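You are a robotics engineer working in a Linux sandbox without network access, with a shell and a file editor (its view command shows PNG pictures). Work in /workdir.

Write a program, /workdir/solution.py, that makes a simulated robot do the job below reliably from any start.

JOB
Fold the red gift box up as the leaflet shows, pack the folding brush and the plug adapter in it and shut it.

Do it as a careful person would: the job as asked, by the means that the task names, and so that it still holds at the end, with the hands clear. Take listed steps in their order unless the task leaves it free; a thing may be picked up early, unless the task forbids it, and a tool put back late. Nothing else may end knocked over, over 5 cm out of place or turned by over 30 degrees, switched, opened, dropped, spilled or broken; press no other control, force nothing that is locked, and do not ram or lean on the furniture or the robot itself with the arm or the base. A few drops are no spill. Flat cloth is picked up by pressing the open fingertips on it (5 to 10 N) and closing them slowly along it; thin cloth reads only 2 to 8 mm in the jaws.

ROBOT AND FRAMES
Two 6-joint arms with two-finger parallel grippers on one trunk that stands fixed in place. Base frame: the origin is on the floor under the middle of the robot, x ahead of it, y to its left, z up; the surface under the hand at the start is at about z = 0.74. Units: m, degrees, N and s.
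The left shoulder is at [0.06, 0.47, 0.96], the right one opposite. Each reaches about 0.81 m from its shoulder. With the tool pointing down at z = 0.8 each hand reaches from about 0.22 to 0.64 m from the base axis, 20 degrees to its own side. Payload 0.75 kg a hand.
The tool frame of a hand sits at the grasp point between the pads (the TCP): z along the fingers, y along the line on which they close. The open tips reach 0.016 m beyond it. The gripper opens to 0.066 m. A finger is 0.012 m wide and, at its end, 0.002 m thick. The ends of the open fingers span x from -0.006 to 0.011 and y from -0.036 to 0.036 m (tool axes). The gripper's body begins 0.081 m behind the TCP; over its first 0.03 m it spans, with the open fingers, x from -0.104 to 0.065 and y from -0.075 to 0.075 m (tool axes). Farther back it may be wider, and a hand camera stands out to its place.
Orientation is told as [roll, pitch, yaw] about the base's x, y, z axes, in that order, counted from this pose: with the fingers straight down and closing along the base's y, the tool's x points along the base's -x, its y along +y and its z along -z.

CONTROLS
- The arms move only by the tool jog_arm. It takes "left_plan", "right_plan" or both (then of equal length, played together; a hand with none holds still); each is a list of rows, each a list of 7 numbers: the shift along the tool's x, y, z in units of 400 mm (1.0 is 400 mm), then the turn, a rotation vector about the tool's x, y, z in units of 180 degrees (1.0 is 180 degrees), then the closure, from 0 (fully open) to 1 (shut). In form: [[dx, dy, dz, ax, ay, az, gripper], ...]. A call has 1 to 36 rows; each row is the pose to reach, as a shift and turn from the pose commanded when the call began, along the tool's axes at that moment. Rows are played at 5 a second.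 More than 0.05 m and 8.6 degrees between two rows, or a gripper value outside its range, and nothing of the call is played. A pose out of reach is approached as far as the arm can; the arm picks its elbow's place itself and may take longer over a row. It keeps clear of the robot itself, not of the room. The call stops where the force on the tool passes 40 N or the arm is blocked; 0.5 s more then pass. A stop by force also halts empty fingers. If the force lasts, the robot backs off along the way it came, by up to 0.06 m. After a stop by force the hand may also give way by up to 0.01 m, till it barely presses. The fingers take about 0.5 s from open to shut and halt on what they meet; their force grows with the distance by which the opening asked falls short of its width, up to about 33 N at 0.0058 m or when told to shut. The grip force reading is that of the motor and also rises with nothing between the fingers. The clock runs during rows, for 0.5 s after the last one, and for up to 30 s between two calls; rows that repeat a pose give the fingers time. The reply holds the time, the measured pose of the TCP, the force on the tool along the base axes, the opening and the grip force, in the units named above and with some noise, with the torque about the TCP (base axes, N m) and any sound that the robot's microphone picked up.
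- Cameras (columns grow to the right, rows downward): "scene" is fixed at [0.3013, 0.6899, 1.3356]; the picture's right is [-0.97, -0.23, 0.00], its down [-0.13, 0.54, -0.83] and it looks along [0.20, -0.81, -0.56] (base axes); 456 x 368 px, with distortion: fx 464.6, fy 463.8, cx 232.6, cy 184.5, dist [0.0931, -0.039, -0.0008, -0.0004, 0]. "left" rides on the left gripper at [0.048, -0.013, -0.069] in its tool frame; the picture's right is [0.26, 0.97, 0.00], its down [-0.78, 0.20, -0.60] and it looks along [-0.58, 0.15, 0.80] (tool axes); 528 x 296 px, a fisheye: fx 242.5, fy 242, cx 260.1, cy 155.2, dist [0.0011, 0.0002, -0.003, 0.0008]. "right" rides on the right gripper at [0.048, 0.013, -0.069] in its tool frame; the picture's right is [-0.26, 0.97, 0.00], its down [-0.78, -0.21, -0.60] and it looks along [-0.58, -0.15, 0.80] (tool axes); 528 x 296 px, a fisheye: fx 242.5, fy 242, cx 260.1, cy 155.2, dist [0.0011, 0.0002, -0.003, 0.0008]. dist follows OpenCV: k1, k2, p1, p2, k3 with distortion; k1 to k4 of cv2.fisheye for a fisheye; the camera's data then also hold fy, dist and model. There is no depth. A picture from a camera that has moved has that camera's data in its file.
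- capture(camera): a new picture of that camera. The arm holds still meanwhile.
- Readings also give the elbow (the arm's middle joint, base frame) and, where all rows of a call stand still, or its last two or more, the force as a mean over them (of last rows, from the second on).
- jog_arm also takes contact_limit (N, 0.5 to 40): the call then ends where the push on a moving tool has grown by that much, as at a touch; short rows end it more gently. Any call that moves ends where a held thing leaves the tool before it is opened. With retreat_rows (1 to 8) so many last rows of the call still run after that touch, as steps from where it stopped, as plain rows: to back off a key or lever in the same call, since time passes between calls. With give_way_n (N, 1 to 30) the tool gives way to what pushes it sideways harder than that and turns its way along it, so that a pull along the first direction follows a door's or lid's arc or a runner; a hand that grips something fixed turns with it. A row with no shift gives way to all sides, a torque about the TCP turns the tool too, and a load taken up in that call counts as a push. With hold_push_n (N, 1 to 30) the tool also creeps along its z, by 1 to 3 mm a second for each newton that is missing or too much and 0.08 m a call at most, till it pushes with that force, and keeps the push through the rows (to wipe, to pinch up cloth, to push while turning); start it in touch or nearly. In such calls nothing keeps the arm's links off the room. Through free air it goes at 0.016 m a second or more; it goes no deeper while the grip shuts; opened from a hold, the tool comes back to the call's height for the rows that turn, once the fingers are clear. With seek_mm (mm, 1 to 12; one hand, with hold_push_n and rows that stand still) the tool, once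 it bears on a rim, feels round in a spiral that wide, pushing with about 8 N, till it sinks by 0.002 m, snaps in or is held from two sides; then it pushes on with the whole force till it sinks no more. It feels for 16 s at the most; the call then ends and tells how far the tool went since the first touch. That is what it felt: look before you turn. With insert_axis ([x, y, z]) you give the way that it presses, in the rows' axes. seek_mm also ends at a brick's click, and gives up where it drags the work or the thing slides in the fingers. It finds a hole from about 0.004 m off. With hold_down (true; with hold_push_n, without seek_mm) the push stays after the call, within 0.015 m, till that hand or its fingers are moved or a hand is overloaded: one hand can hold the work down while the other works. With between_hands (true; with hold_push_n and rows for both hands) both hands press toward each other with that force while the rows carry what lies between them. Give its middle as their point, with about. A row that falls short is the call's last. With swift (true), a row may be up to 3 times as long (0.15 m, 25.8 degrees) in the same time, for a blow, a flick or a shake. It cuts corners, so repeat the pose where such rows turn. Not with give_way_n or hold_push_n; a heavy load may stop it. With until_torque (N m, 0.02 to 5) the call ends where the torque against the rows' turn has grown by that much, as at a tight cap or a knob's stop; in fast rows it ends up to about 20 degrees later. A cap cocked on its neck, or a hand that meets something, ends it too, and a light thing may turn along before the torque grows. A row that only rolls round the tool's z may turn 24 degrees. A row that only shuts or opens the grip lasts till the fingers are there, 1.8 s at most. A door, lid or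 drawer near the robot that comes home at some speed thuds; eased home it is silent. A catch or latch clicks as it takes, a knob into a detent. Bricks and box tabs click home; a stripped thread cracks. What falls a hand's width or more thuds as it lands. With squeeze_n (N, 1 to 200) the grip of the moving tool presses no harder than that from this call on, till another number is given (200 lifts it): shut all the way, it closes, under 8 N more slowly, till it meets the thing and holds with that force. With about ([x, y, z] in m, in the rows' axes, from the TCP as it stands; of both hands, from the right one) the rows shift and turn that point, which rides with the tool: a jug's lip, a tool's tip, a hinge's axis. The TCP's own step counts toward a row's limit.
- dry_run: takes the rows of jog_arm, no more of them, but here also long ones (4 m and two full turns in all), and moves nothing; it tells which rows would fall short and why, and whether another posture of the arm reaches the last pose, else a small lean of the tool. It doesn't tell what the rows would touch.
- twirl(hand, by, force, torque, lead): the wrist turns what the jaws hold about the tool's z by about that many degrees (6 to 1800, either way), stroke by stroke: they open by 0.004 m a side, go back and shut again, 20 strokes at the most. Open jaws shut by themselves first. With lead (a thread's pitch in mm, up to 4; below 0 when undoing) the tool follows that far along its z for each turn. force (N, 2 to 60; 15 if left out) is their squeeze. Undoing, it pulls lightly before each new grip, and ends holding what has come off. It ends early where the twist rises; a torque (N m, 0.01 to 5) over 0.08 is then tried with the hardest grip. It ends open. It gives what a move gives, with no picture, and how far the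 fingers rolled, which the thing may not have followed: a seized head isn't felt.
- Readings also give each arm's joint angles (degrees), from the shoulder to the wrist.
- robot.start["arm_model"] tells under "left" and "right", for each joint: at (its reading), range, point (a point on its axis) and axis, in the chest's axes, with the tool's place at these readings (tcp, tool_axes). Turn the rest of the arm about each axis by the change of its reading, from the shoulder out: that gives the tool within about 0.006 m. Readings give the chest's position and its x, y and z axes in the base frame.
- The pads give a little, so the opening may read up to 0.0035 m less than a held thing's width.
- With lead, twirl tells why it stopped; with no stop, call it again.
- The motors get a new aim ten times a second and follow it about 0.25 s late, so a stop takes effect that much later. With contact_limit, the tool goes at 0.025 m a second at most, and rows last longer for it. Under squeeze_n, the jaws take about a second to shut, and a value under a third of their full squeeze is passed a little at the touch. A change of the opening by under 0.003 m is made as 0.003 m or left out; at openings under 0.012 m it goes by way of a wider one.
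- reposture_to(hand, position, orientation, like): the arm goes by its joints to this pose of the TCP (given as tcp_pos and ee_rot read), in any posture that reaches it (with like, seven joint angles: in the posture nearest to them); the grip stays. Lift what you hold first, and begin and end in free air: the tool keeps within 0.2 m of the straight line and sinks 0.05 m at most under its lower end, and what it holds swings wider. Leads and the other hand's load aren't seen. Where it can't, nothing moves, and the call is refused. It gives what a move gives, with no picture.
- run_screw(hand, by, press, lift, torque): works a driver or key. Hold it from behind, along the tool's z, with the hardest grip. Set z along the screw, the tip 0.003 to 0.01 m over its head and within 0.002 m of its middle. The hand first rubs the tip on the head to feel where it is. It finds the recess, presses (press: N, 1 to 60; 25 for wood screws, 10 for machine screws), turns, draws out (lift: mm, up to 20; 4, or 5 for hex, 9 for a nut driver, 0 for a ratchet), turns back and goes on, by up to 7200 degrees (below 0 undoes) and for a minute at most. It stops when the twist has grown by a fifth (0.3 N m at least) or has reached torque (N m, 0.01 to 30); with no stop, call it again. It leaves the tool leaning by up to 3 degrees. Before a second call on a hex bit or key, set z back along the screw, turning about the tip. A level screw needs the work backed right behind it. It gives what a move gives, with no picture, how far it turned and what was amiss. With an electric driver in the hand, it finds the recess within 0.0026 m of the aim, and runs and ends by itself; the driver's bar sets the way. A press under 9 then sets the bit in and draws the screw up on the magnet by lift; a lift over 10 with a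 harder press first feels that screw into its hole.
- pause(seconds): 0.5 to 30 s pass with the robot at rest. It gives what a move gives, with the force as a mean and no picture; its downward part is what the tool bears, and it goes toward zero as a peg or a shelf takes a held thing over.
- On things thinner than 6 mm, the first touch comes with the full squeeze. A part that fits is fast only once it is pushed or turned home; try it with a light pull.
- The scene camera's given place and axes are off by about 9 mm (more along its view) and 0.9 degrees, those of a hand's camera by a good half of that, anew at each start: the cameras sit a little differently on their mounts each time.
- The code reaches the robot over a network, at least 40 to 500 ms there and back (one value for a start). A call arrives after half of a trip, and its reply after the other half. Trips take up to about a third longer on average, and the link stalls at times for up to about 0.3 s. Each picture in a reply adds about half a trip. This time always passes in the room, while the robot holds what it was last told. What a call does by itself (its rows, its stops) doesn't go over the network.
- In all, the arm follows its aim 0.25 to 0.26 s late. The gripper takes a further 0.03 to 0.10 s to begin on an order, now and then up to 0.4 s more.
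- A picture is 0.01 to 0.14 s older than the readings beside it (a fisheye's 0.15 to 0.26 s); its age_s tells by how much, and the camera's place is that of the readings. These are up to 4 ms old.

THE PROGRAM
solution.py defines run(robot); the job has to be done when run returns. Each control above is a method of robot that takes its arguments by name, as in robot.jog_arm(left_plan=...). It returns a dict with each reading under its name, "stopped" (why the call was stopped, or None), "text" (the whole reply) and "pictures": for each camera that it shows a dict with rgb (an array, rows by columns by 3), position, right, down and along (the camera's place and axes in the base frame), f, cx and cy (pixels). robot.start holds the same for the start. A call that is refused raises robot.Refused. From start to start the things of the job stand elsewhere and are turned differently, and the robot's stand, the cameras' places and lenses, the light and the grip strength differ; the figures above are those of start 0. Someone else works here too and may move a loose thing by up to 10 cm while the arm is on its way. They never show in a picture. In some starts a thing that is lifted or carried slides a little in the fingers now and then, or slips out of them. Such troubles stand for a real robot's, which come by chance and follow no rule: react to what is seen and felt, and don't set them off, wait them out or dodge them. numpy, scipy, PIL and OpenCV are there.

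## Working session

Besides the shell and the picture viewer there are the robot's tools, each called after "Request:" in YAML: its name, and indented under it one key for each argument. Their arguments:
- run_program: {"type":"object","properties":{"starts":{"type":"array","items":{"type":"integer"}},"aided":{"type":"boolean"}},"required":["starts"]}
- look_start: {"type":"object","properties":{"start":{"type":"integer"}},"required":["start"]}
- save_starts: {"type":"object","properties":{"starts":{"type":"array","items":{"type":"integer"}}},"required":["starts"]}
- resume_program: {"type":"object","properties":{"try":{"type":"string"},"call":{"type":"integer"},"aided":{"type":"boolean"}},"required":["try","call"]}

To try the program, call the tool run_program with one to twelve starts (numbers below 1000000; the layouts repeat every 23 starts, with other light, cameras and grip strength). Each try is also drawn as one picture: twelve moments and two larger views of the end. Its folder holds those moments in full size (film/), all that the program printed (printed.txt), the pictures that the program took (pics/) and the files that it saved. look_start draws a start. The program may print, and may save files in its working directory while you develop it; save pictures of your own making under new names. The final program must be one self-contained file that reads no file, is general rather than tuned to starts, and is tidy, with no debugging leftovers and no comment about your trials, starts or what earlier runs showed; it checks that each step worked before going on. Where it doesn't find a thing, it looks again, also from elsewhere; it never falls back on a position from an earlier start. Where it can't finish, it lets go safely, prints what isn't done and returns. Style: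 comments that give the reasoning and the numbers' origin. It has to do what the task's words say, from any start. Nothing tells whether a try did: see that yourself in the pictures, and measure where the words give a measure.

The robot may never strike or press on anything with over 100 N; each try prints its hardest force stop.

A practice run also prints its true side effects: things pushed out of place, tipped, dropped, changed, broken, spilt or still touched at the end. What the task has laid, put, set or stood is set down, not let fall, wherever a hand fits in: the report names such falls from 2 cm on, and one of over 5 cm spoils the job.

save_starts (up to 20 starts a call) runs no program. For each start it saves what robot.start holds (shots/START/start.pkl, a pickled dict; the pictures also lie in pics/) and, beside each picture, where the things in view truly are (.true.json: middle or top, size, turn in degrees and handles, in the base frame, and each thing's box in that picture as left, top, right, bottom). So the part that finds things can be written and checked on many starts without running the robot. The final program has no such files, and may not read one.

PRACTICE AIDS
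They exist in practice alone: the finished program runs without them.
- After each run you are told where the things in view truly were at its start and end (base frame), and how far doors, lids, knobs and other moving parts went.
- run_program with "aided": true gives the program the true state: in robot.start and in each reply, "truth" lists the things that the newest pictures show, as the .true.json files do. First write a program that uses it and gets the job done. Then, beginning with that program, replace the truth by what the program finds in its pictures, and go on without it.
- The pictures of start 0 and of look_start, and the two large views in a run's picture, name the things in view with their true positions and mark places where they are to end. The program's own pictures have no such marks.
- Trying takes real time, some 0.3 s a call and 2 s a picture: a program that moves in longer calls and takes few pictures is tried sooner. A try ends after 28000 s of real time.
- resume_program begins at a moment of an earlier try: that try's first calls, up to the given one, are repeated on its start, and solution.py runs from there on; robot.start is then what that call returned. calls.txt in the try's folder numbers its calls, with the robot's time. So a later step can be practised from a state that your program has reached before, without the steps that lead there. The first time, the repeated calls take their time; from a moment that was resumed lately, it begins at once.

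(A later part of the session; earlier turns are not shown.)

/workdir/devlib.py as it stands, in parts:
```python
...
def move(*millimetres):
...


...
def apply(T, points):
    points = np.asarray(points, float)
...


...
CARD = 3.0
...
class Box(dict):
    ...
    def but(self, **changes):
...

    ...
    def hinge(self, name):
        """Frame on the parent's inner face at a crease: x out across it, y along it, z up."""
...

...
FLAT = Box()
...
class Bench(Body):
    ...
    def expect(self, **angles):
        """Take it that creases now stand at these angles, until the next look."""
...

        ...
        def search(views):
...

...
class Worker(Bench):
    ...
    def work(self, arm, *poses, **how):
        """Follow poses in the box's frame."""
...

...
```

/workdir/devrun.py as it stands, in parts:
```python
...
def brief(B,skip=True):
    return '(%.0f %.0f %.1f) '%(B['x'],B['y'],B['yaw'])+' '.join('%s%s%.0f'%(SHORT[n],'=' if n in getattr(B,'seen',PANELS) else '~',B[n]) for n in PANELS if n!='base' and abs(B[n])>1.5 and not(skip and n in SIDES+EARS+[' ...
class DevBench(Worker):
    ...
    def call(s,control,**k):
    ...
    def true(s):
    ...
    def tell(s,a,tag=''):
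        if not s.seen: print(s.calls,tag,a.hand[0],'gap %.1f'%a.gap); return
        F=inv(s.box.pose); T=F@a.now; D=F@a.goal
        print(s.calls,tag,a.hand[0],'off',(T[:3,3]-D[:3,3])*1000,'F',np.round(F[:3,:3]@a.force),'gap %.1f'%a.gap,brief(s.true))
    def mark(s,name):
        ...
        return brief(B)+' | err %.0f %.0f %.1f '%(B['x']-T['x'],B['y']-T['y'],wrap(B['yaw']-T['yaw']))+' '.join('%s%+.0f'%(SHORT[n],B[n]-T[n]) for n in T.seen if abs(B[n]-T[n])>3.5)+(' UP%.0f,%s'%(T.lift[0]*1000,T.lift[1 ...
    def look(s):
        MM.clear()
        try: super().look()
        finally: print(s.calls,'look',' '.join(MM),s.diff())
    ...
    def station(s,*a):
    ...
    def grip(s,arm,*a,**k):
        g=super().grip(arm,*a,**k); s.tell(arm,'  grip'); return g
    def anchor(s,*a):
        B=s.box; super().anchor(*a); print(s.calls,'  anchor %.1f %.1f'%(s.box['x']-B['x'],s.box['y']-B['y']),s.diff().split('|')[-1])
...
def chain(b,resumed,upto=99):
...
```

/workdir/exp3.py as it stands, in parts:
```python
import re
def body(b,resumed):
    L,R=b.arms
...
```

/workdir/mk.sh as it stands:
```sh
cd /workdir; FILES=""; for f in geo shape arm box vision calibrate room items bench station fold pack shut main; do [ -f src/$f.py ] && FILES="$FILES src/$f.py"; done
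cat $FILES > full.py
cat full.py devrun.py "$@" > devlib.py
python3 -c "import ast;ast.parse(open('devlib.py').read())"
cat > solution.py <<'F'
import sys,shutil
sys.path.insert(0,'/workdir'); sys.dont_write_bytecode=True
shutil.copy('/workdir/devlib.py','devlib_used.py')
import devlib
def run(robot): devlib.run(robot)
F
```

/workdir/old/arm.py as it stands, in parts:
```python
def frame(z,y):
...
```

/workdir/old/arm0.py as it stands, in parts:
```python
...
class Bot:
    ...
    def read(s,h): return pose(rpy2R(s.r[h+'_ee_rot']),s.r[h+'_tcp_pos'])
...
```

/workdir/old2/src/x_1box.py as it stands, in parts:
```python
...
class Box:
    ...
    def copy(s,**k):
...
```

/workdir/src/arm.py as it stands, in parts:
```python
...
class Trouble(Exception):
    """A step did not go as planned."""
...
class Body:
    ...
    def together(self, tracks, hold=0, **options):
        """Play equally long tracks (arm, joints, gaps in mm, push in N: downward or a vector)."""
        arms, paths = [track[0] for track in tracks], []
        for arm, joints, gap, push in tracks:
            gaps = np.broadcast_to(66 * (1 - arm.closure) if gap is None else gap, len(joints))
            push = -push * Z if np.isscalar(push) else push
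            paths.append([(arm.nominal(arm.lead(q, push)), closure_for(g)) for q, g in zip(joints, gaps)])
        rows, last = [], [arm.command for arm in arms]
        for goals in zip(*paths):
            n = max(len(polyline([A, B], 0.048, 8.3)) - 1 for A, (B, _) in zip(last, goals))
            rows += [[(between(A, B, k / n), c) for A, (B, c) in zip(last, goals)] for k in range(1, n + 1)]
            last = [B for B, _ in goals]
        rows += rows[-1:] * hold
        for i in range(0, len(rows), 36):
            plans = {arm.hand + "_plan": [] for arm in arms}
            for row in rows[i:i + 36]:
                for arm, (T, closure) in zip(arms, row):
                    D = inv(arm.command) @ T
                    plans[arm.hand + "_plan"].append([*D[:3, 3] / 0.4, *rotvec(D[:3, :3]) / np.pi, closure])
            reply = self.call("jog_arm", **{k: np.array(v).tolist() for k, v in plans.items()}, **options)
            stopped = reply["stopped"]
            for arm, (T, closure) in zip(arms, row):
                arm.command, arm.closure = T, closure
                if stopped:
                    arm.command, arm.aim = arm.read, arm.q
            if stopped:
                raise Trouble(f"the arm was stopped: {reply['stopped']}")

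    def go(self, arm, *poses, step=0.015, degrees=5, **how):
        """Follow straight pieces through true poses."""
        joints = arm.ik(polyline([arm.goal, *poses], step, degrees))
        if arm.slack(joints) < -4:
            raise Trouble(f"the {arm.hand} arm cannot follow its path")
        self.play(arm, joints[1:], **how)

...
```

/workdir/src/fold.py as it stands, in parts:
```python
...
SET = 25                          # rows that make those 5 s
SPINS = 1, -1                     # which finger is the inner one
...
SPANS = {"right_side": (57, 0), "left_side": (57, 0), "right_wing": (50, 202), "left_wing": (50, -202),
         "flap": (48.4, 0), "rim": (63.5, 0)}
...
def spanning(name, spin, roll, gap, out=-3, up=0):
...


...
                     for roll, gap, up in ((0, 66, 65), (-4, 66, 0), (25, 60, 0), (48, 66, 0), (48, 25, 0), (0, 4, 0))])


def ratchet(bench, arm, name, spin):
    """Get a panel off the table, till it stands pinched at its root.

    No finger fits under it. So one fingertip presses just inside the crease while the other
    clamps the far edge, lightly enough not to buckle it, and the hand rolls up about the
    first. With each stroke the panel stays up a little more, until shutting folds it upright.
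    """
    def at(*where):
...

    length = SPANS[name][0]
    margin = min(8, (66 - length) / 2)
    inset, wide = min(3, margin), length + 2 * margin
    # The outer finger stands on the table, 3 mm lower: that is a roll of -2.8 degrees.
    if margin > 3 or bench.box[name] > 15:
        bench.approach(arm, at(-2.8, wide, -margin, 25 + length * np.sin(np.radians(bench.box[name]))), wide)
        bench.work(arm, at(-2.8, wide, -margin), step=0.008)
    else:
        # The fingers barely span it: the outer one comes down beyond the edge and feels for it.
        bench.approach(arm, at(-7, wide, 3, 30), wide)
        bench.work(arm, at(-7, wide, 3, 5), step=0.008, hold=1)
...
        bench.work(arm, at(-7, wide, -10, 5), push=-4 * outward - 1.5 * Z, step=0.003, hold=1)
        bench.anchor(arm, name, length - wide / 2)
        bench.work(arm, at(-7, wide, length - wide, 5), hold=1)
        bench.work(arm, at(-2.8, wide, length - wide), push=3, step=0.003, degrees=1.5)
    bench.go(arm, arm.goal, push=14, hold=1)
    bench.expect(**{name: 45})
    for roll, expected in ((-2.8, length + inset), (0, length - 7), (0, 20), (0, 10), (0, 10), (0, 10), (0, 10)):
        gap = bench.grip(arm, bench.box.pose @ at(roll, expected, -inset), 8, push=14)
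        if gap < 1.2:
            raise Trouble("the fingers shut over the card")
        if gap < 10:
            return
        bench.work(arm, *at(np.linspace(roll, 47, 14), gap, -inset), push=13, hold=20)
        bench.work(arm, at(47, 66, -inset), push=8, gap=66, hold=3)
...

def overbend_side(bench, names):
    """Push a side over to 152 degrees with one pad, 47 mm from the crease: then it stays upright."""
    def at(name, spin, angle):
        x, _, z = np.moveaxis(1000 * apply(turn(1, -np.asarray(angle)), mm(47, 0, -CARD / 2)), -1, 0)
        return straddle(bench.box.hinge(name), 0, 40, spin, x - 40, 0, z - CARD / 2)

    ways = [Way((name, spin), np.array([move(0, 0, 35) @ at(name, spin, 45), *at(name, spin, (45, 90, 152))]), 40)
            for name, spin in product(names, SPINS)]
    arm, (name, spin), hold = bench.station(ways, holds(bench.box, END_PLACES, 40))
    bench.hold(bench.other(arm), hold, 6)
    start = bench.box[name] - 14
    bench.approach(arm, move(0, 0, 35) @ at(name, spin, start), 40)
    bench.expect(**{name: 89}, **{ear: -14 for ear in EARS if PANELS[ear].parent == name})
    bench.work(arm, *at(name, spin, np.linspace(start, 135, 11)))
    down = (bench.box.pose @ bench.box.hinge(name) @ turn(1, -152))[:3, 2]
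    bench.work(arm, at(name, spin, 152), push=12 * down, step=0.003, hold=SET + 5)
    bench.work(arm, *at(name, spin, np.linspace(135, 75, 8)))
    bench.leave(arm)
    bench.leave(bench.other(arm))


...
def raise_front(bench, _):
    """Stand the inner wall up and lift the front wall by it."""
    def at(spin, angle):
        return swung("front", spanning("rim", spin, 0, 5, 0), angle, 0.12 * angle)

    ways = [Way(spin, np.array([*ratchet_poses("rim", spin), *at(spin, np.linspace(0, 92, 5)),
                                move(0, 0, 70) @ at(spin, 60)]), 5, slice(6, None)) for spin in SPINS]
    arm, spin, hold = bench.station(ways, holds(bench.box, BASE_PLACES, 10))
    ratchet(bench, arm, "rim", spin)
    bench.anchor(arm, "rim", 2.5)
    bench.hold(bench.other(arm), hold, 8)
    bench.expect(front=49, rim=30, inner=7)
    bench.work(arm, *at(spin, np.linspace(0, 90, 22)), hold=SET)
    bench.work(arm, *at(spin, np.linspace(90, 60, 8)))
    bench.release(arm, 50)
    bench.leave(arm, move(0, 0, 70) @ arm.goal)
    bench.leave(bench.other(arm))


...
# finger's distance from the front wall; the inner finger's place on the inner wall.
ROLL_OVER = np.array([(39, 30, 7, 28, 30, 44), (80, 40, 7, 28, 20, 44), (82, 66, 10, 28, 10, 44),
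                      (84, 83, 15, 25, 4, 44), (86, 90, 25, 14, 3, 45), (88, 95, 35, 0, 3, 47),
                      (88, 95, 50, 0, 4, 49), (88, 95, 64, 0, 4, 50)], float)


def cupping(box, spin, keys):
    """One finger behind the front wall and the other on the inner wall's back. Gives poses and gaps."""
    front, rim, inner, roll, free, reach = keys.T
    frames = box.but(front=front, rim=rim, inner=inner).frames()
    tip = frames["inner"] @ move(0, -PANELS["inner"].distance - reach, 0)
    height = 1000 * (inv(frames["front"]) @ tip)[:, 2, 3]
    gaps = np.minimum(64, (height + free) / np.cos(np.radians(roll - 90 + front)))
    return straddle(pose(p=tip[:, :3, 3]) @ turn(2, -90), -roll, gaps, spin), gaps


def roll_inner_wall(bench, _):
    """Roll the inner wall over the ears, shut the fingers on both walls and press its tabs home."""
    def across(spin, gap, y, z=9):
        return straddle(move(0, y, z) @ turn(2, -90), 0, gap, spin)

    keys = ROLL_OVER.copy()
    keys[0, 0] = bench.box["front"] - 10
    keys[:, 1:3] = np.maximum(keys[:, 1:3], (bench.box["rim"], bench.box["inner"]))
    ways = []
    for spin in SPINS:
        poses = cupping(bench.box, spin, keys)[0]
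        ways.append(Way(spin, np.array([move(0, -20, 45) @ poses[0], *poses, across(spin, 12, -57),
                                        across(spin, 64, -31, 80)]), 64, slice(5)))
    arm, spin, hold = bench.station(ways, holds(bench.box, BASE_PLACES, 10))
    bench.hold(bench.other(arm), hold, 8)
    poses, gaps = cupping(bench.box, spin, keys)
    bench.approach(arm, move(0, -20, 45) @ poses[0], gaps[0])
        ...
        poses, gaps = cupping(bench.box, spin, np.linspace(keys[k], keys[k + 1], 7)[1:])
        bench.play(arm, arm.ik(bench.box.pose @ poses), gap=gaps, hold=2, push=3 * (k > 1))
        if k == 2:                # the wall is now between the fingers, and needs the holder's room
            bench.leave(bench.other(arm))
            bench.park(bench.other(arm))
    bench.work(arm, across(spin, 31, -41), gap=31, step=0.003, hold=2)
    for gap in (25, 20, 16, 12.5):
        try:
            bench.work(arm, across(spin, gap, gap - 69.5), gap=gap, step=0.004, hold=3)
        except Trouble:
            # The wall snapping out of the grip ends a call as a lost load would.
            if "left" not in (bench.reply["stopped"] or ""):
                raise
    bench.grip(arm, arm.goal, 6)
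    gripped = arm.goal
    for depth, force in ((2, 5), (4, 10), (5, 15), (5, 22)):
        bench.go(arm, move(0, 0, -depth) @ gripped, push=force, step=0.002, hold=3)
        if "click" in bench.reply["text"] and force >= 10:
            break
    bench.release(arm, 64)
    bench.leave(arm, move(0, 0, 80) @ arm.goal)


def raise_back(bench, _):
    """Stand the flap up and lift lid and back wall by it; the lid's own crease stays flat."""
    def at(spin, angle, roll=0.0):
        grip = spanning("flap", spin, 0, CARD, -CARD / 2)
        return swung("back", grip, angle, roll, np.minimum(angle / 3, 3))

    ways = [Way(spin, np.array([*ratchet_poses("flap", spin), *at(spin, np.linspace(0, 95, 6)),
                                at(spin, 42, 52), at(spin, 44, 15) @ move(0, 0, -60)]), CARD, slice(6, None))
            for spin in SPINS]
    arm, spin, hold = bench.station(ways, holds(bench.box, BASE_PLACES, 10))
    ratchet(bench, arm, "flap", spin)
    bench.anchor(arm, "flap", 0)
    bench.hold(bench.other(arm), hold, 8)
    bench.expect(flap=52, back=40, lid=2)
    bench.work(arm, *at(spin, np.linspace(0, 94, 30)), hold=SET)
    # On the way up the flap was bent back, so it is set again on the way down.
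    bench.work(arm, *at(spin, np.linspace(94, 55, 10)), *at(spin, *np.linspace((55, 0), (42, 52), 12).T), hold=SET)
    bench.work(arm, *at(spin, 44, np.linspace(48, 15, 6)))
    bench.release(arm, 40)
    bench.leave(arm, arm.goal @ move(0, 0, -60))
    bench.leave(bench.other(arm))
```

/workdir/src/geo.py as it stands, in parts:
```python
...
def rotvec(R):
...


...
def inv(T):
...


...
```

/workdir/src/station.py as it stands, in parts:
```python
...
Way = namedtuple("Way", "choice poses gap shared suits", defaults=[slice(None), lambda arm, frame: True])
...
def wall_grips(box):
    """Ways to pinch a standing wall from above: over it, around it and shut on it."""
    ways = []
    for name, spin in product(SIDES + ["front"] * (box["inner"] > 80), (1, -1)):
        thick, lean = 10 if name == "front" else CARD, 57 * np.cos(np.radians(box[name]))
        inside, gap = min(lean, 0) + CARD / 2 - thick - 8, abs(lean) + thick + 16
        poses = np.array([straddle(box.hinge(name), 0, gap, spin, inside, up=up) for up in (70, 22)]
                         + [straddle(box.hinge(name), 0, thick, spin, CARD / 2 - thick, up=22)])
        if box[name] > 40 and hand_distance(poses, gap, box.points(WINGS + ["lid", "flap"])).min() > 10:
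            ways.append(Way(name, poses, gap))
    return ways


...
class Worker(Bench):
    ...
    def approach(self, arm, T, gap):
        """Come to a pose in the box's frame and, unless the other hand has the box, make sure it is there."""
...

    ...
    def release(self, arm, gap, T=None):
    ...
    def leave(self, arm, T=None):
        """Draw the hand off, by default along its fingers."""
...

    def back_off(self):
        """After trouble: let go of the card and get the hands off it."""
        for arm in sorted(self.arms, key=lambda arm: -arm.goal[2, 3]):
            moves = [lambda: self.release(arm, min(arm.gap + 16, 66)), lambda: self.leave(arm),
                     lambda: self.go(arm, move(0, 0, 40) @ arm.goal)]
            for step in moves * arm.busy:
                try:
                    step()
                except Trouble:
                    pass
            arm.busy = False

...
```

View /workdir/runs/066_start8/film.png

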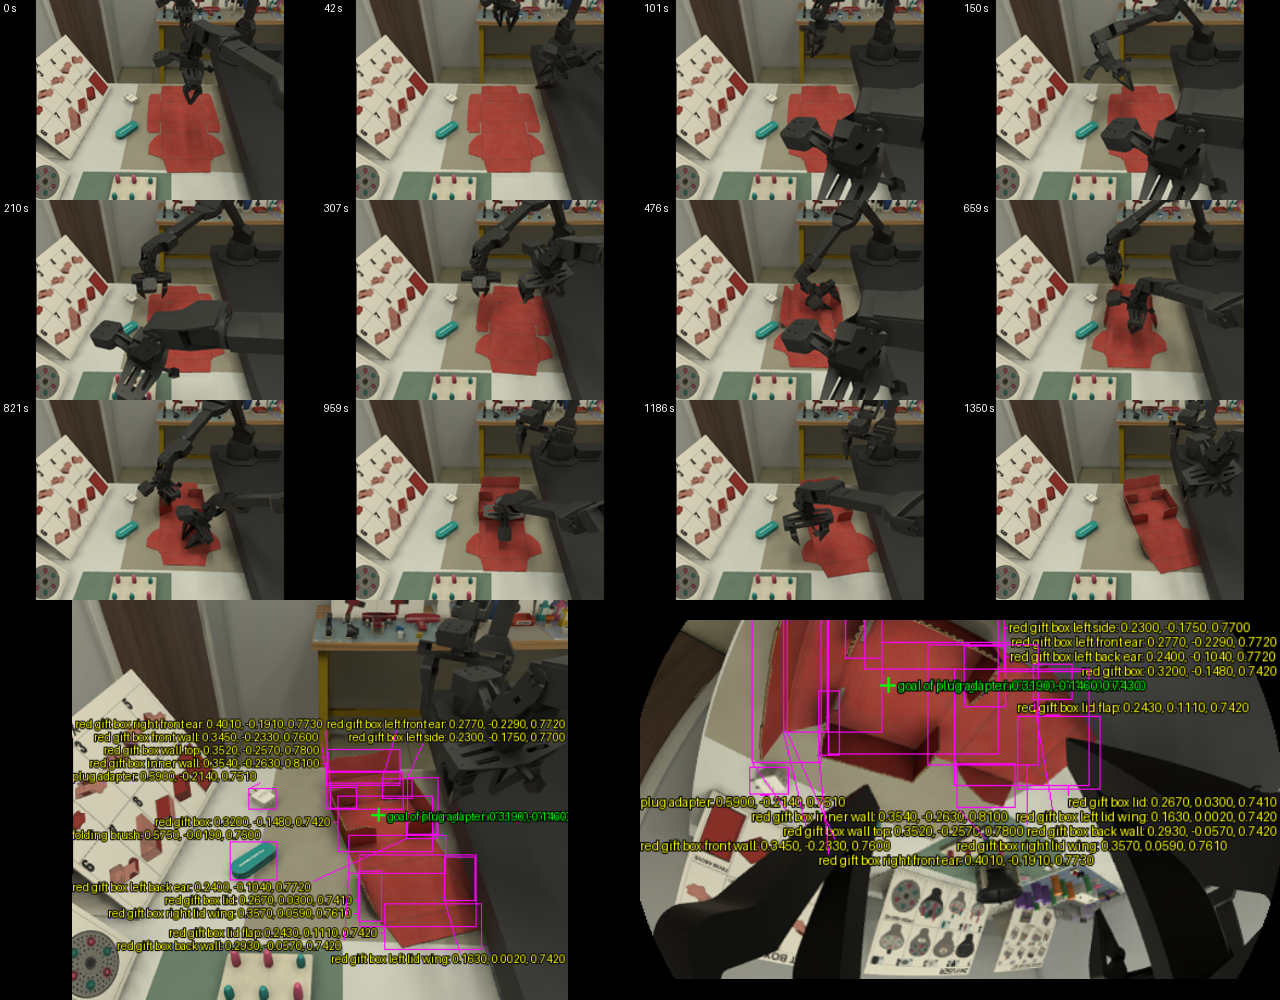

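```bash
cd /workdir && sed -i 's/SIDES + \["front"\] \* (box\["inner"\] > 80)/SIDES + (["front"] if box["inner"] > 80 else [])/' src/station.py && python3 - <<'E'
p='/workdir/devrun.py'; s=open(p).read()
s=s.replace("    def look(s):\n","""    verbose=False
    def together(s,tracks,hold=0,**o):
        try: super().together(tracks,hold,**o)
        finally:
            if s.verbose:
                for t in tracks:
                    if t[0].busy: s.tell(t[0],'    ')
    def look(s):
""")
open(p,'w').write(s)
p='/workdir/src/fold.py'; s=open(p).read()
a=s.index('ROLL_OVER = '); b=s.index('def cupping')
s=s[:a]+'''ROLL_OVER = np.array([(35, 2, 37, 28, 30, 44), (80, 12, 37, 28, 20, 44), (82, 40, 37, 28, 10, 44),
                      (84, 63, 37, 25, 4, 44), (86, 80, 37, 14, 3, 45), (88, 92, 40, 0, 3, 47),
                      (88, 95, 50, 0, 4, 49), (88, 95, 64, 0, 4, 50)], float)


'''+s[b:]
s=s.replace('''    keys = ROLL_OVER.copy()
    keys[0, 0] = bench.box["front"] - 10
    keys[:, 1:3] = np.maximum(keys[:, 1:3], (bench.box["rim"], bench.box["inner"]))
''','''    keys = ROLL_OVER
''')
open(p,'w').write(s)
E
cp runs/066_start8/ck_s4_428.pkl resume.pkl
cat > exp.py <<'E'
def body(b,resumed):
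    b.box=b.box.but(front=39,rim=4,inner=37); b.verbose=True
    roll_inner_wall(b,None); b.look()
E
sh mk.sh exp.py
```

```text
(no output)
```

Request:
resume_program:
  try: "066_start8"
  call: 428
  aided: true

```text
start 8: the program ran to its end; ended at 1006 s after 30 calls; force stops 0; side effects: gift box front is still touched; gift box inner is still touched; picture: runs/067_start8/film.png
truly, at the start (base frame, m): red gift box middle [0.355, -0.144, 0.741], turned 2.0 degrees; folding brush middle [0.575, -0.019, 0.75], turned 47.0 degrees; red gift box inside top [0.355, -0.142, 0.743], turned 2.0 degrees; plug adapter middle [0.59, -0.214, 0.751], turned -128.0 degrees; red gift box lid middle [0.348, 0.041, 0.741], turned to -0.0 degrees (shut 90.0, open 0.0); red gift box back wall middle [0.352, -0.049, 0.741], turned to -0.0 degrees (shut 90.0, open 0.0); red gift box lid flap middle [0.344, 0.126, 0.741], turned to -0.0 degrees (shut 90.0, open 0.0); red gift box right lid wing middle [0.456, 0.049, 0.741], turned to 0.0 degrees (shut 90.0, open 0.0); red gift box left lid wing middle [0.24, 0.04, 0.741], turned to 0.0 degrees (shut 90.0, open 0.0); red gift box right back ear middle [0.472, -0.047, 0.741], turned to 0.0 degrees (shut 90.0, open 0.0); red gift box left back ear middle [0.232, -0.056, 0.741], turned to 0.0 degrees (shut 90.0, open 0.0); short finger middle [0.465, 0.195, 0.76], turned -90.0 degrees; red gift box inner wall middle [0.362, -0.302, 0.741], turned to -0.0 degrees (shut 90.0, open 0.0); red gift box wall top middle [0.361, -0.271, 0.741], turned to -0.0 degrees (shut 90.0, open 0.0); red gift box front wall middle [0.359, -0.239, 0.741], turned to -0.0 degrees (shut 90.0, open 0.0); red gift box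 right side middle [0.475, -0.139, 0.741], turned to -0.0 degrees (shut 90.0, open 0.0)
truly, at the end (base frame, m): red gift box middle [0.354, -0.134, 0.744], turned 0.0 degrees; folding brush middle [0.575, -0.019, 0.75], turned 47.0 degrees; red gift box inside top [0.354, -0.133, 0.745], turned 0.0 degrees; plug adapter middle [0.59, -0.214, 0.751], turned -128.0 degrees; red gift box inner wall middle [0.354, -0.182, 0.788], turned to 122.2 degrees (shut 90.0, open 0.0); red gift box front wall middle [0.354, -0.203, 0.77], turned to 87.9 degrees (shut 90.0, open 0.0); red gift box wall top middle [0.354, -0.204, 0.802], turned to 8.8 degrees (shut 90.0, open 0.0); red gift box right front ear middle [0.418, -0.198, 0.772], turned to 89.4 degrees (shut 90.0, open 0.0); red gift box left front ear middle [0.291, -0.199, 0.772], turned to 89.4 degrees (shut 90.0, open 0.0); red gift box right side middle [0.447, -0.135, 0.772], turned to 86.7 degrees (shut 90.0, open 0.0); red gift box left side middle [0.261, -0.135, 0.772], turned to 86.8 degrees (shut 90.0, open 0.0); red gift box right back ear middle [0.418, -0.07, 0.776], turned to 85.7 degrees (shut 90.0, open 0.0); red gift box left back ear middle [0.29, -0.07, 0.776], turned to 86.2 degrees (shut 90.0, open 0.0); red gift box back wall middle [0.354, -0.039, 0.745], turned to -2.3 degrees (shut 90.0, open 0.0); red gift box lid middle [0.354, 0.051, 0.744], turned to -0.6 degrees (shut 90.0, open 0.0); red gift box right lid wing middle [0.462, 0.054, 0.744], turned to 0.5 degrees (shut 90.0, open 0.0)
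truly, parts that move: red gift box lid turns from 90 (shut) to 0 (open) degrees: -0 at the start, -0.6 to 0.2 on the way, -0.6 at the end; red gift box back wall turns from 90 (shut) to 0 (open) degrees: -0 at the start, -2.3 to 0.8 on the way, -2.3 at the end; red gift box lid flap turns from 90 (shut) to 0 (open) degrees: -0 at the start, -0 to 0.1 on the way, 0.1 at the end; red gift box right lid wing turns from 90 (shut) to 0 (open) degrees: 0 at the start, 0 to 0.7 on the way, 0.5 at the end; red gift box left lid wing turns from 90 (shut) to 0 (open) degrees: 0 at the start, 0 to 0.7 on the way, 0.5 at the end; red gift box right back ear turns from 90 (shut) to 0 (open) degrees: 0 at the start, -17.5 to 148.6 on the way, 85.7 at the end; red gift box left back ear turns from 90 (shut) to 0 (open) degrees: 0 at the start, -30.1 to 149.4 on the way, 86.2 at the end; red gift box inner wall turns from 90 (shut) to 0 (open) degrees: -0 at the start, -0.1 to 122.3 on the way, 122.2 at the end
```

```bash
cd /workdir; cat runs/$(ls runs | tail -1)/dev.txt | cut -c1-200
```

```text
431  glance r 0.000 -0.3 0.1 0.2
432      r off [0.9 0.9 1.4] F [1. 0. 1.] gap 24.2 (359 -148 0.8) front=46 rim=4 inner=36 RS=85
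433      r off [0.1 0.5 0.2] F [ 6.  4. -2.] gap 1.9 (358 -147 0.4) front=46 rim=4 inner=36
433   grip r off [0.1 0.5 0.2] F [ 6.  4. -2.] gap 1.9 (358 -147 0.4) front=46 rim=4 inner=36
434      r off [ 0.6 -0.1  0.1] F [-6. -6.  1.] gap 2.4 (356 -131 0.5) front=46 rim=4 inner=36
435      r off [ 0.4  1.3 -0.4] F [-6. -4.  1.] gap 24.2 (356 -131 0.5) front=46 rim=4 inner=36 RS=85
436      r off [ 0.5  0.3 -0.5] F [ 0. -0. -3.] gap 24.2 (356 -131 0.5) front=46 rim=4 inner=36 RS=85
436  shifted (355 -130 0.0) front=39 rim=4 inner=37 RS=84 | err -1 1 -0.5 front-7
436 station R -1
443  glance l 0.005 -2.0 -1.7 -0.2
444      l off [ 0.   0.  -0.5] F [-5.  8.  2.] gap 9.6 (356 -131 0.5) front=46 rim=4 inner=36 RS=85
445      l off [-0.1  0.3 -2. ] F [-3.  5.  9.] gap 9.6 (356 -131 0.5) front=46 rim=4 inner=36 RS=85
448      r off [ 0.5 -0.4  0.5] F [2. 0. 2.] gap 64.3 (356 -131 0.5) front=46 rim=4 inner=36 RS=85
449      r off [ 1.  -1.3 -0.1] F [-4. -3.  2.] gap 58.3 (356 -130 0.5) front=79 rim=6 inner=46 RS=85
450      r off [1.3 0.5 1.2] F [-4. -3.  4.] gap 61.2 (356 -131 0.5) front=84 rim=11 inner=64 RS=85
451      r off [ 1.4 -0.9  0.4] F [-4. -3.  4.] gap 58.6 (356 -131 0.5) rim=14 inner=86 RS=85
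452      l off [ 0.7 -1.4  0.3] F [ 5. -8. -3.] gap 9.6 (356 -130 0.5) rim=14 inner=86 RS=85
456      r off [ 1.1 -1.5 -0.4] F [-3. -4.  4.] gap 52.8 (356 -130 0.5) RS=85
457      r off [ 0.5 -0.  -0.3] F [-3. -4.  4.] gap 47.3 (356 -132 0.6) RS=85
    458 NOTE stopped in row 8 (right hand): the held thing left the tool; the commanded pose is now the measured one
458      r off [0. 0. 0.] F [1. 2. 2.] gap 42.7 (354 -135 0.1) back=-2 RBE=86 UP2,2
Traceback (most recent call last):
  File "/workdir/devlib.py", line 2176, in run
    try: body(b,robot.start['time_s']>0.5)
         ~~~~^^^^^^^^^^^^^^^^^^^^^^^^^^^^^
  File "/workdir/devlib.py", line 2181, in body
    roll_inner_wall(b,None); b.look()
    ~~~~~~~~~~~~~~~^^^^^^^^
  File "/workdir/devlib.py", line 1669, in roll_inner_wall
    bench.play(arm, arm.ik(bench.box.pose @ poses), gap=gaps, hold=2, push=3 * (k > 1))
    ~~~~~~~~~~^^^^^^^^^^^^^^^^^^^^^^^^^^^^^^^^^^^^^^^^^^^^^^^^^^^^^^^^^^^^^^^^^^^^^^^^^
  File "/workdir/devlib.py", line 372, in play
    self.together([(arm, joints, gap, push)], hold, **options)
    ~~~~~~~~~~~~~^^^^^^^^^^^^^^^^^^^^^^^^^^^^^^^^^^^^^^^^^^^^^
  File "/workdir/devlib.py", line 2140, in together
    try: super().together(tracks,hold,**o)
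         ~~~~~~~~~~~~~~~~^^^^^^^^^^^^^^^^^
  File "/workdir/devlib.py", line 400, in together
    raise Trouble(f"the arm was stopped: {reply['stopped']}")
devlib.Trouble: the arm was stopped: stopped in row 8 (right hand): the held thing left the tool; the commanded pose is now the measured one
```

```bash
cd /workdir && python3 - <<'E'
p='/workdir/src/arm.py'; s=open(p).read()
a=s.index("        for i in range(0, len(rows), 36):"); b=s.index("    def go(self")
s=s[:a]+'''        while rows:
            plans = {arm.hand + "_plan": [] for arm in arms}
            for row in rows[:36]:
                for arm, (T, closure) in zip(arms, row):
                    D = inv(arm.command) @ T
                    plans[arm.hand + "_plan"].append([*D[:3, 3] / 0.4, *rotvec(D[:3, :3]) / np.pi, closure])
            stopped = self.call("jog_arm", **{k: np.array(v).tolist() for k, v in plans.items()}, **options)["stopped"]
            for arm, (T, closure) in zip(arms, row):
                arm.command, arm.closure = arm.read if stopped else T, closure
            # Card that snaps over between the fingers ends a call as a lost load would; then the rest follows.
            snapped = re.search(r"row (\\d+).*left the tool", stopped or "")
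            if stopped and (not snapped or any(arm.load for arm in arms)):
                for arm in arms:
                    arm.aim = arm.q
                raise Trouble(f"the arm was stopped: {stopped}")
            rows = rows[min(int(snapped[1]), len(rows) - 1) if snapped else 36:]

'''+s[b:]
open(p,'w').write(s)
p='/workdir/src/geo.py'; s=open(p).read()
s="import re\n"+s
open(p,'w').write(s)
p='/workdir/src/fold.py'; s=open(p).read()
s=s.replace('''        try:
            bench.work(arm, across(spin, gap, gap - 69.5), gap=gap, step=0.004, hold=3)
        except Trouble:
            # The wall snapping out of the grip ends a call as a lost load would.
            if "left" not in (bench.reply["stopped"] or ""):
                raise
''','''        bench.work(arm, across(spin, gap, gap - 69.5), gap=gap, step=0.004, hold=3)
''')
a=s.index('ROLL_OVER = '); b=s.index('def cupping')
s=s[:a]+'''ROLL_OVER = np.array([(35, 2, 37, 28, 30, 44), (80, 8, 44, 28, 20, 44), (82, 12, 64, 28, 10, 44),
                      (84, 14, 86, 25, 4, 44), (86, 14, 105, 14, 3, 44), (88, 14, 120, 0, 3, 44),
                      (88, 14, 132, 0, 4, 46), (88, 20, 140, 0, 4, 48)], float)


'''+s[b:]
open(p,'w').write(s)
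p='/workdir/devrun.py'; s=open(p).read()
s=s.replace("and B['inner']>90))","and abs(B['inner']-98)<3 and abs(B['rim']-81)<3))")
open(p,'w').write(s)
E
sh mk.sh exp.py
```

```text
(no output)
```

Request:
resume_program:
  try: "066_start8"
  call: 428
  aided: true

```text
start 8: the program ran to its end; ended at 1045 s after 52 calls; force stops 0; side effects: none; picture: runs/068_start8/film.png
truly, at the start (base frame, m): red gift box middle [0.355, -0.144, 0.741], turned 2.0 degrees; folding brush middle [0.575, -0.019, 0.75], turned 47.0 degrees; red gift box inside top [0.355, -0.142, 0.743], turned 2.0 degrees; plug adapter middle [0.59, -0.214, 0.751], turned -128.0 degrees; red gift box lid middle [0.348, 0.041, 0.741], turned to -0.0 degrees (shut 90.0, open 0.0); red gift box back wall middle [0.352, -0.049, 0.741], turned to -0.0 degrees (shut 90.0, open 0.0); red gift box lid flap middle [0.344, 0.126, 0.741], turned to -0.0 degrees (shut 90.0, open 0.0); red gift box right lid wing middle [0.456, 0.049, 0.741], turned to 0.0 degrees (shut 90.0, open 0.0); red gift box left lid wing middle [0.24, 0.04, 0.741], turned to 0.0 degrees (shut 90.0, open 0.0); red gift box right back ear middle [0.472, -0.047, 0.741], turned to 0.0 degrees (shut 90.0, open 0.0); red gift box left back ear middle [0.232, -0.056, 0.741], turned to 0.0 degrees (shut 90.0, open 0.0); short finger middle [0.465, 0.195, 0.76], turned -90.0 degrees; red gift box inner wall middle [0.362, -0.302, 0.741], turned to -0.0 degrees (shut 90.0, open 0.0); red gift box wall top middle [0.361, -0.271, 0.741], turned to -0.0 degrees (shut 90.0, open 0.0); red gift box front wall middle [0.359, -0.239, 0.741], turned to -0.0 degrees (shut 90.0, open 0.0); red gift box right side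 middle [0.475, -0.139, 0.741], turned to -0.0 degrees (shut 90.0, open 0.0)
truly, at the end (base frame, m): red gift box middle [0.36, -0.124, 0.742], turned 1.0 degrees; folding brush middle [0.575, -0.019, 0.75], turned 47.0 degrees; red gift box inside top [0.36, -0.123, 0.743], turned 1.0 degrees; plug adapter middle [0.59, -0.214, 0.751], turned -128.0 degrees; red gift box inner wall middle [0.361, -0.2, 0.803], turned to 74.9 degrees (shut 90.0, open 0.0); red gift box left side middle [0.267, -0.126, 0.77], turned to 87.4 degrees (shut 90.0, open 0.0); red gift box left front ear middle [0.297, -0.19, 0.771], turned to 86.9 degrees (shut 90.0, open 0.0); red gift box left back ear middle [0.295, -0.06, 0.771], turned to 85.9 degrees (shut 90.0, open 0.0); red gift box wall top middle [0.361, -0.226, 0.79], turned to 33.6 degrees (shut 90.0, open 0.0); red gift box left lid wing middle [0.249, 0.062, 0.742], turned to 0.5 degrees (shut 90.0, open 0.0); red gift box front wall middle [0.361, -0.209, 0.764], turned to 52.0 degrees (shut 90.0, open 0.0); red gift box lid flap middle [0.355, 0.146, 0.742], turned to 0.1 degrees (shut 90.0, open 0.0); red gift box lid middle [0.357, 0.061, 0.742], turned to 0.0 degrees (shut 90.0, open 0.0); red gift box right front ear middle [0.425, -0.188, 0.773], turned to 88.0 degrees (shut 90.0, open 0.0); red gift box right back ear middle [0.423, -0.058, 0.773], turned to 85.5 degrees (shut 90.0, open 0.0); red gift box back wall middle [0.358, -0.029, 0.742], turned to -0.0 degrees (shut 90.0, open 0.0)
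truly, parts that move: red gift box lid turns from 90 (shut) to 0 (open) degrees: -0 at the start, -0 to 0.1 on the way, 0 at the end; red gift box back wall turns from 90 (shut) to 0 (open) degrees: -0 at the start, -1 to 0.2 on the way, -0 at the end; red gift box lid flap turns from 90 (shut) to 0 (open) degrees: -0 at the start, -0 to 0.1 on the way, 0.1 at the end; red gift box right lid wing turns from 90 (shut) to 0 (open) degrees: 0 at the start, 0 to 0.5 on the way, 0.5 at the end; red gift box left lid wing turns from 90 (shut) to 0 (open) degrees: 0 at the start, 0 to 0.5 on the way, 0.5 at the end; red gift box right back ear turns from 90 (shut) to 0 (open) degrees: 0 at the start, 0 to 86.1 on the way, 85.5 at the end; red gift box left back ear turns from 90 (shut) to 0 (open) degrees: 0 at the start, 0 to 86.6 on the way, 85.9 at the end; red gift box inner wall turns from 90 (shut) to 0 (open) degrees: -0 at the start, -0 to 129 on the way, 74.9 at the end
```

```bash
cd /workdir; cat runs/$(ls runs | tail -1)/dev.txt | cut -c1-200 | tail -n +13
```

```text
446      r off [ 0.2 -1.3  1.1] F [ 1. -0.  3.] gap 64.3 (355 -131 0.6) front=46 rim=4 inner=36 RS=85
447      r off [ 1.  -2.6  0.1] F [-4. -4.  2.] gap 60.0 (355 -131 0.6) front=80 rim=6 inner=46 RS=85
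448      r off [ 1.1 -0.1  1. ] F [-5. -3.  4.] gap 60.2 (355 -131 0.6) front=84 rim=10 inner=62 RS=85
449      r off [ 0.8 -1.  -0.1] F [-3. -3.  4.] gap 54.7 (355 -131 0.6) front=84 rim=14 inner=85 RS=85
450      l off [ 0.7 -0.9  0.4] F [ 5. -7. -3.] gap 9.6 (355 -130 0.6) front=84 rim=14 inner=85 RS=85
454      r off [ 1.  -0.5 -0.4] F [-4. -4.  3.] gap 45.8 (355 -130 0.7) front=85 rim=14 inner=105 RS=85
455      r off [1.1 0.4 0.3] F [-3. -3.  4.] gap 40.3 (355 -132 0.7) rim=13 inner=118
456      r off [0.2 1.8 0. ] F [1. 2. 5.] gap 33.4 (355 -133 0.5) rim=12 inner=129
    457 NOTE stopped in row 8 (right hand): the held thing left the tool; the commanded pose is now the measured one
458      r off [0.7 1.2 1.2] F [2. 3. 2.] gap 26.2 (355 -134 0.7) rim=28 inner=126
459      r off [ 6.   3.8 10.2] F [-4. -6.  8.] gap 29.3 (360 -130 0.9) rim=24 inner=128
    460 NOTE stopped in row 4 (right hand): the held thing left the tool; the commanded pose is now the measured one
461      r off [7.2 5.6 9.8] F [ 2. -0.  2.] gap 24.2 (361 -126 0.9) rim=32 inner=126 RBE=86
462      r off [5.2 5.  9.7] F [3. 4. 0.] gap 21.1 (359 -127 0.6) rim=37 inner=125 RBE=86
    463 NOTE stopped in row 4 (right hand): the held thing left the tool; the commanded pose is now the measured one
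464      r off [5.3 4.9 9.4] F [ 3.  4. -3.] gap 16.3 (359 -126 0.5) rim=48 inner=121 RBE=86
    465 NOTE stopped in row 4 (right hand): the held thing left the tool; the commanded pose is now the measured one
466      r off [5.6 3.8 9.3] F [ 3.  4. -0.] gap 13.2 (360 -128 0.5) rim=53 inner=121 RBE=86
467      r off [5.  3.5 9.2] F [3. 3. 0.] gap 8.9 (360 -127 0.4) rim=58 inner=121 RBE=86
468      r off [5.  3.4 9.3] F [1. 2. 0.] gap 8.9 (359 -127 0.3) rim=59 inner=120 RBE=86
468   grip r off [5.  3.4 9.3] F [1. 2. 0.] gap 8.9 (359 -127 0.3) rim=59 inner=120 RBE=86
469      r off [4.7 3.  8.9] F [-2. -1. 11.] gap 8.9 (359 -127 0.4) rim=60 inner=119 RBE=86
470      r off [3.8 2.7 5.9] F [ 0.  1. 10.] gap 8.9 (359 -127 0.3) rim=60 inner=119 RBE=86
471      r off [3.2 2.5 3.5] F [ 2.  3. 11.] gap 8.9 (359 -127 0.4) rim=61 inner=119 RBE=86
472      r off [ 0.4 -0.5 -1.7] F [ 3.  4. 11.] gap 9.1 (357 -131 0.6) rim=60 inner=119 RBE=86
473      r off [ 0.3 -4.3 -0.5] F [-1. -1. -1.] gap 64.6 (357 -135 0.2) front=57 rim=34 inner=75 RS=85 RBE=86
474      r off [ 5.6 -0.7  6.3] F [ 1. -1. -4.] gap 64.6 (360 -125 0.9) front=52 rim=34 inner=75 RS=85 RBE=86
480 look 0.005 0.005 (358 -126 0.2) front=74 rim=82 inner=148 RS=84 | err -2 -1 -0.6 rim+48 inner+73 front+22
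```

```bash
cd /workdir && python3 - <<'E'
p='/workdir/src/fold.py'; s=open(p).read()
a=s.index('def ratchet_poses'); b=s.index('def overbend_side')
s=s[:a]+'''def ratchet_poses(name, spin):
    return np.array([spanning(name, spin, roll, gap, up=up)
                     for roll, gap, up in ((0, 66, 65), (-4, 66, 0), (25, 60, 0), (48, 66, 0), (48, 45, 0), (0, 4, 0))])


def rest_angle(bend):
    return 0.63 * (bend - 8)


def span_of(box, name):
    """How far a panel reaches out from its crease, and how high (mm)."""
    angle = np.radians(box[name] + (box["inner"] if name == "rim" else 0))
    return SPANS[name][0] * np.cos(angle) + CARD * np.sin(angle), SPANS[name][0] * np.sin(angle)


def stroke(bench, arm, name, spin):
    """Bend a panel up that lies too low for a finger to get under it.

    One fingertip presses inside the crease while the other clamps the far edge, lightly
    enough not to buckle the card, and the hand rolls up about the first.
    """
    def at(*where):
        return spanning(name, spin, *where)

    span, height = span_of(bench.box, name)
    inset = min((66 - span) / 2, 8)
    wide = span + 2 * inset
    # At this roll the outer fingertip is 2 mm lower: beside the edge, but not dragging on the table.
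    low = -1.7
    if inset > 3:
        bench.approach(arm, at(low, wide, -inset, 25 + height), wide)
        bench.work(arm, at(low, wide, -inset), step=0.008)
    else:
        # The fingers barely span it: the outer one comes down beyond the edge and feels for it.
        bench.approach(arm, at(-7, wide, 3, 30), wide)
        bench.work(arm, at(-7, wide, 3, 5), step=0.008, hold=1)
        outward = (bench.box.pose @ FLAT.hinge(name))[:3, 0]
        bench.work(arm, at(-7, wide, -6, 5), push=-4 * outward - 1.5 * Z, step=0.003, hold=1)
        inset = arm.gap - span
        bench.anchor(arm, at(-7, arm.gap, -inset, 5))
        bench.work(arm, at(-7, wide, -inset, 5), hold=1)
        bench.work(arm, at(low, wide, -inset), push=3, step=0.003, degrees=1.5)
    bench.go(arm, arm.goal, push=18, hold=1)
    bench.expect(**{name: bench.box[name]})
    gap = bench.grip(arm, bench.box.pose @ at(low, span + inset - 1, -inset), 8, push=18)
    if gap < span - 0.5 - height / 8:
        raise Trouble("the fingertip slid over the crease")
    bench.anchor(arm, at(low, gap, -inset))
    bench.work(arm, *at(np.linspace(low, 48, 14), gap, -inset), push=15, hold=SET - 5)
    if arm.gap < gap - 15:
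        raise Trouble("the edge slipped off the finger")
    bench.expect(**{name: rest_angle(bench.box[name] + 50 + inset / 2)})
    bench.work(arm, at(48, 66, -inset), push=8, gap=66, hold=3)
    bench.leave(arm, bench.box.pose @ at(30, 66, 3, 45))


def lever_up(bench, arm, name, spin):
    while span_of(bench.box, name)[1] < 0.62 * SPANS[name][0]:
        stroke(bench, arm, name, spin)


def pinch_root(bench, arm, name, spin):
    """From 38 degrees on, a panel's edge slides up the pad, and shutting the fingers stands it upright."""
    span, height = span_of(bench.box, name)
    bench.approach(arm, spanning(name, spin, 0, span + 14, -4, 12 + height), span + 14)
    bench.work(arm, spanning(name, spin, 0, span + 14, -4), step=0.008)
    bench.go(arm, arm.goal, push=12, hold=1)
    bench.expect(**{name: bench.box[name]})
    for gap in np.linspace(span, 8, 4):
        bench.work(arm, spanning(name, spin, 0, gap, -4), gap=gap, push=12, hold=1, squeeze_n=10)
    pinch = spanning(name, spin, 0, CARD, -CARD / 2)
    if not 1.2 < bench.grip(arm, bench.box.pose @ pinch, 10, push=3) < 8:
        raise Trouble("the panel did not stand up between the fingers")
    bench.anchor(arm, pinch)


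def ratchet_station(bench, names):
    return bench.station([Way((name, spin), ratchet_poses(name, spin), 66) for name, spin in product(names, SPINS)])


def raise_side(bench, names):
    arm, choice, _ = ratchet_station(bench, names)
    lever_up(bench, arm, *choice)


def raise_wing(bench, names):
    """Stand a wing up and lean it in by 45 degrees."""
    arm, choice, _ = ratchet_station(bench, names)
    lever_up(bench, arm, *choice)
    pinch_root(bench, arm, *choice)
    bench.expect(**{choice[0]: 69})
    bench.work(arm, *spanning(*choice, np.linspace(0, 45, 10), CARD, -CARD / 2, 4), push=2, hold=SET)
    bench.work(arm, spanning(*choice, 0, CARD, -3, 2))
    bench.release(arm, 50, bench.box.pose @ spanning(*choice, 0, 50, -8, 2))
    bench.leave(arm, bench.box.pose @ spanning(*choice, 0, 50, -8, 65))


'''+s[b:]
s=s.replace('''    ratchet(bench, arm, "rim", spin)
    bench.anchor(arm, "rim", 2.5)
''','''    lever_up(bench, arm, "rim", spin)
    pinch_root(bench, arm, "rim", spin)
''').replace('spanning("rim", spin, 0, 5, 0)','spanning("rim", spin, 0, CARD, -CARD / 2)').replace('''    ratchet(bench, arm, "flap", spin)
    bench.anchor(arm, "flap", 0)
''','''    lever_up(bench, arm, "flap", spin)
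    pinch_root(bench, arm, "flap", spin)
''')
a=s.index('ROLL_OVER = '); b=s.index('def cupping')
s=s[:a]+'''ROLL_OVER = np.array([(39, 30, 7, 28, 30, 44), (80, 40, 7, 28, 20, 44), (82, 66, 10, 28, 10, 44),
                      (84, 83, 15, 25, 4, 44), (86, 90, 25, 14, 3, 45), (88, 95, 35, 0, 3, 47),
                      (88, 95, 50, 0, 4, 49), (88, 95, 64, 0, 4, 50)], float)


'''+s[b:]
open(p,'w').write(s)
p='/workdir/src/station.py'; s=open(p).read()
a=s.index('    def anchor('); b=s.index('    def back_off')
s=s[:a]+'''    def anchor(self, arm, T):
        """The hand has drawn the blank along, and stands at that pose in its frame."""
        shift = 1000 * (arm.now - self.box.pose @ T)[:, 3]
        self.box = self.box.but(x=self.box["x"] + shift[0], y=self.box["y"] + shift[1])

'''+s[b:]
open(p,'w').write(s)
p='/workdir/devrun.py'; s=open(p).read()
s=s.replace("""        print(s.calls,tag,a.hand[0],'off',(T[:3,3]-D[:3,3])*1000,'F',np.round(F[:3,:3]@a.force),'gap %.1f'%a.gap,brief(s.true))""",
"""        P=apply(inv(s.true.pose)@a.now,np.array([[3,k*a.gap/2,16] for k in(1,-1)])/1000)*1000
        f=lambda v,n=0:','.join('%.*f'%(n,x) for x in v)
        print(s.calls,tag,a.hand[0],'off',f((T[:3,3]-D[:3,3])*1000),'tips',f(P[0],1),f(P[1],1),'F',f(F[:3,:3]@a.force),'gap %.1f'%a.gap,brief(s.true))""")
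open(p,'w').write(s)
E
cat > exp.py <<'E'
def body(b,resumed):
    chain(b,resumed,0); b.verbose=True
    for name in ('rim','right_side','left_wing'):
        try:
            arm,c,_=ratchet_station(b,[name]); b.verbose=True; lever_up(b,arm,*c)
            if name!='right_side':
                pinch_root(b,arm,*c); b.release(arm,50); b.leave(arm,move(0,0,70)@arm.goal)
        except Trouble as e: print('TROUBLE',e); b.back_off()
        b.verbose=False; b.look()
E
sh mk.sh exp.py
```

```text
(no output)
```

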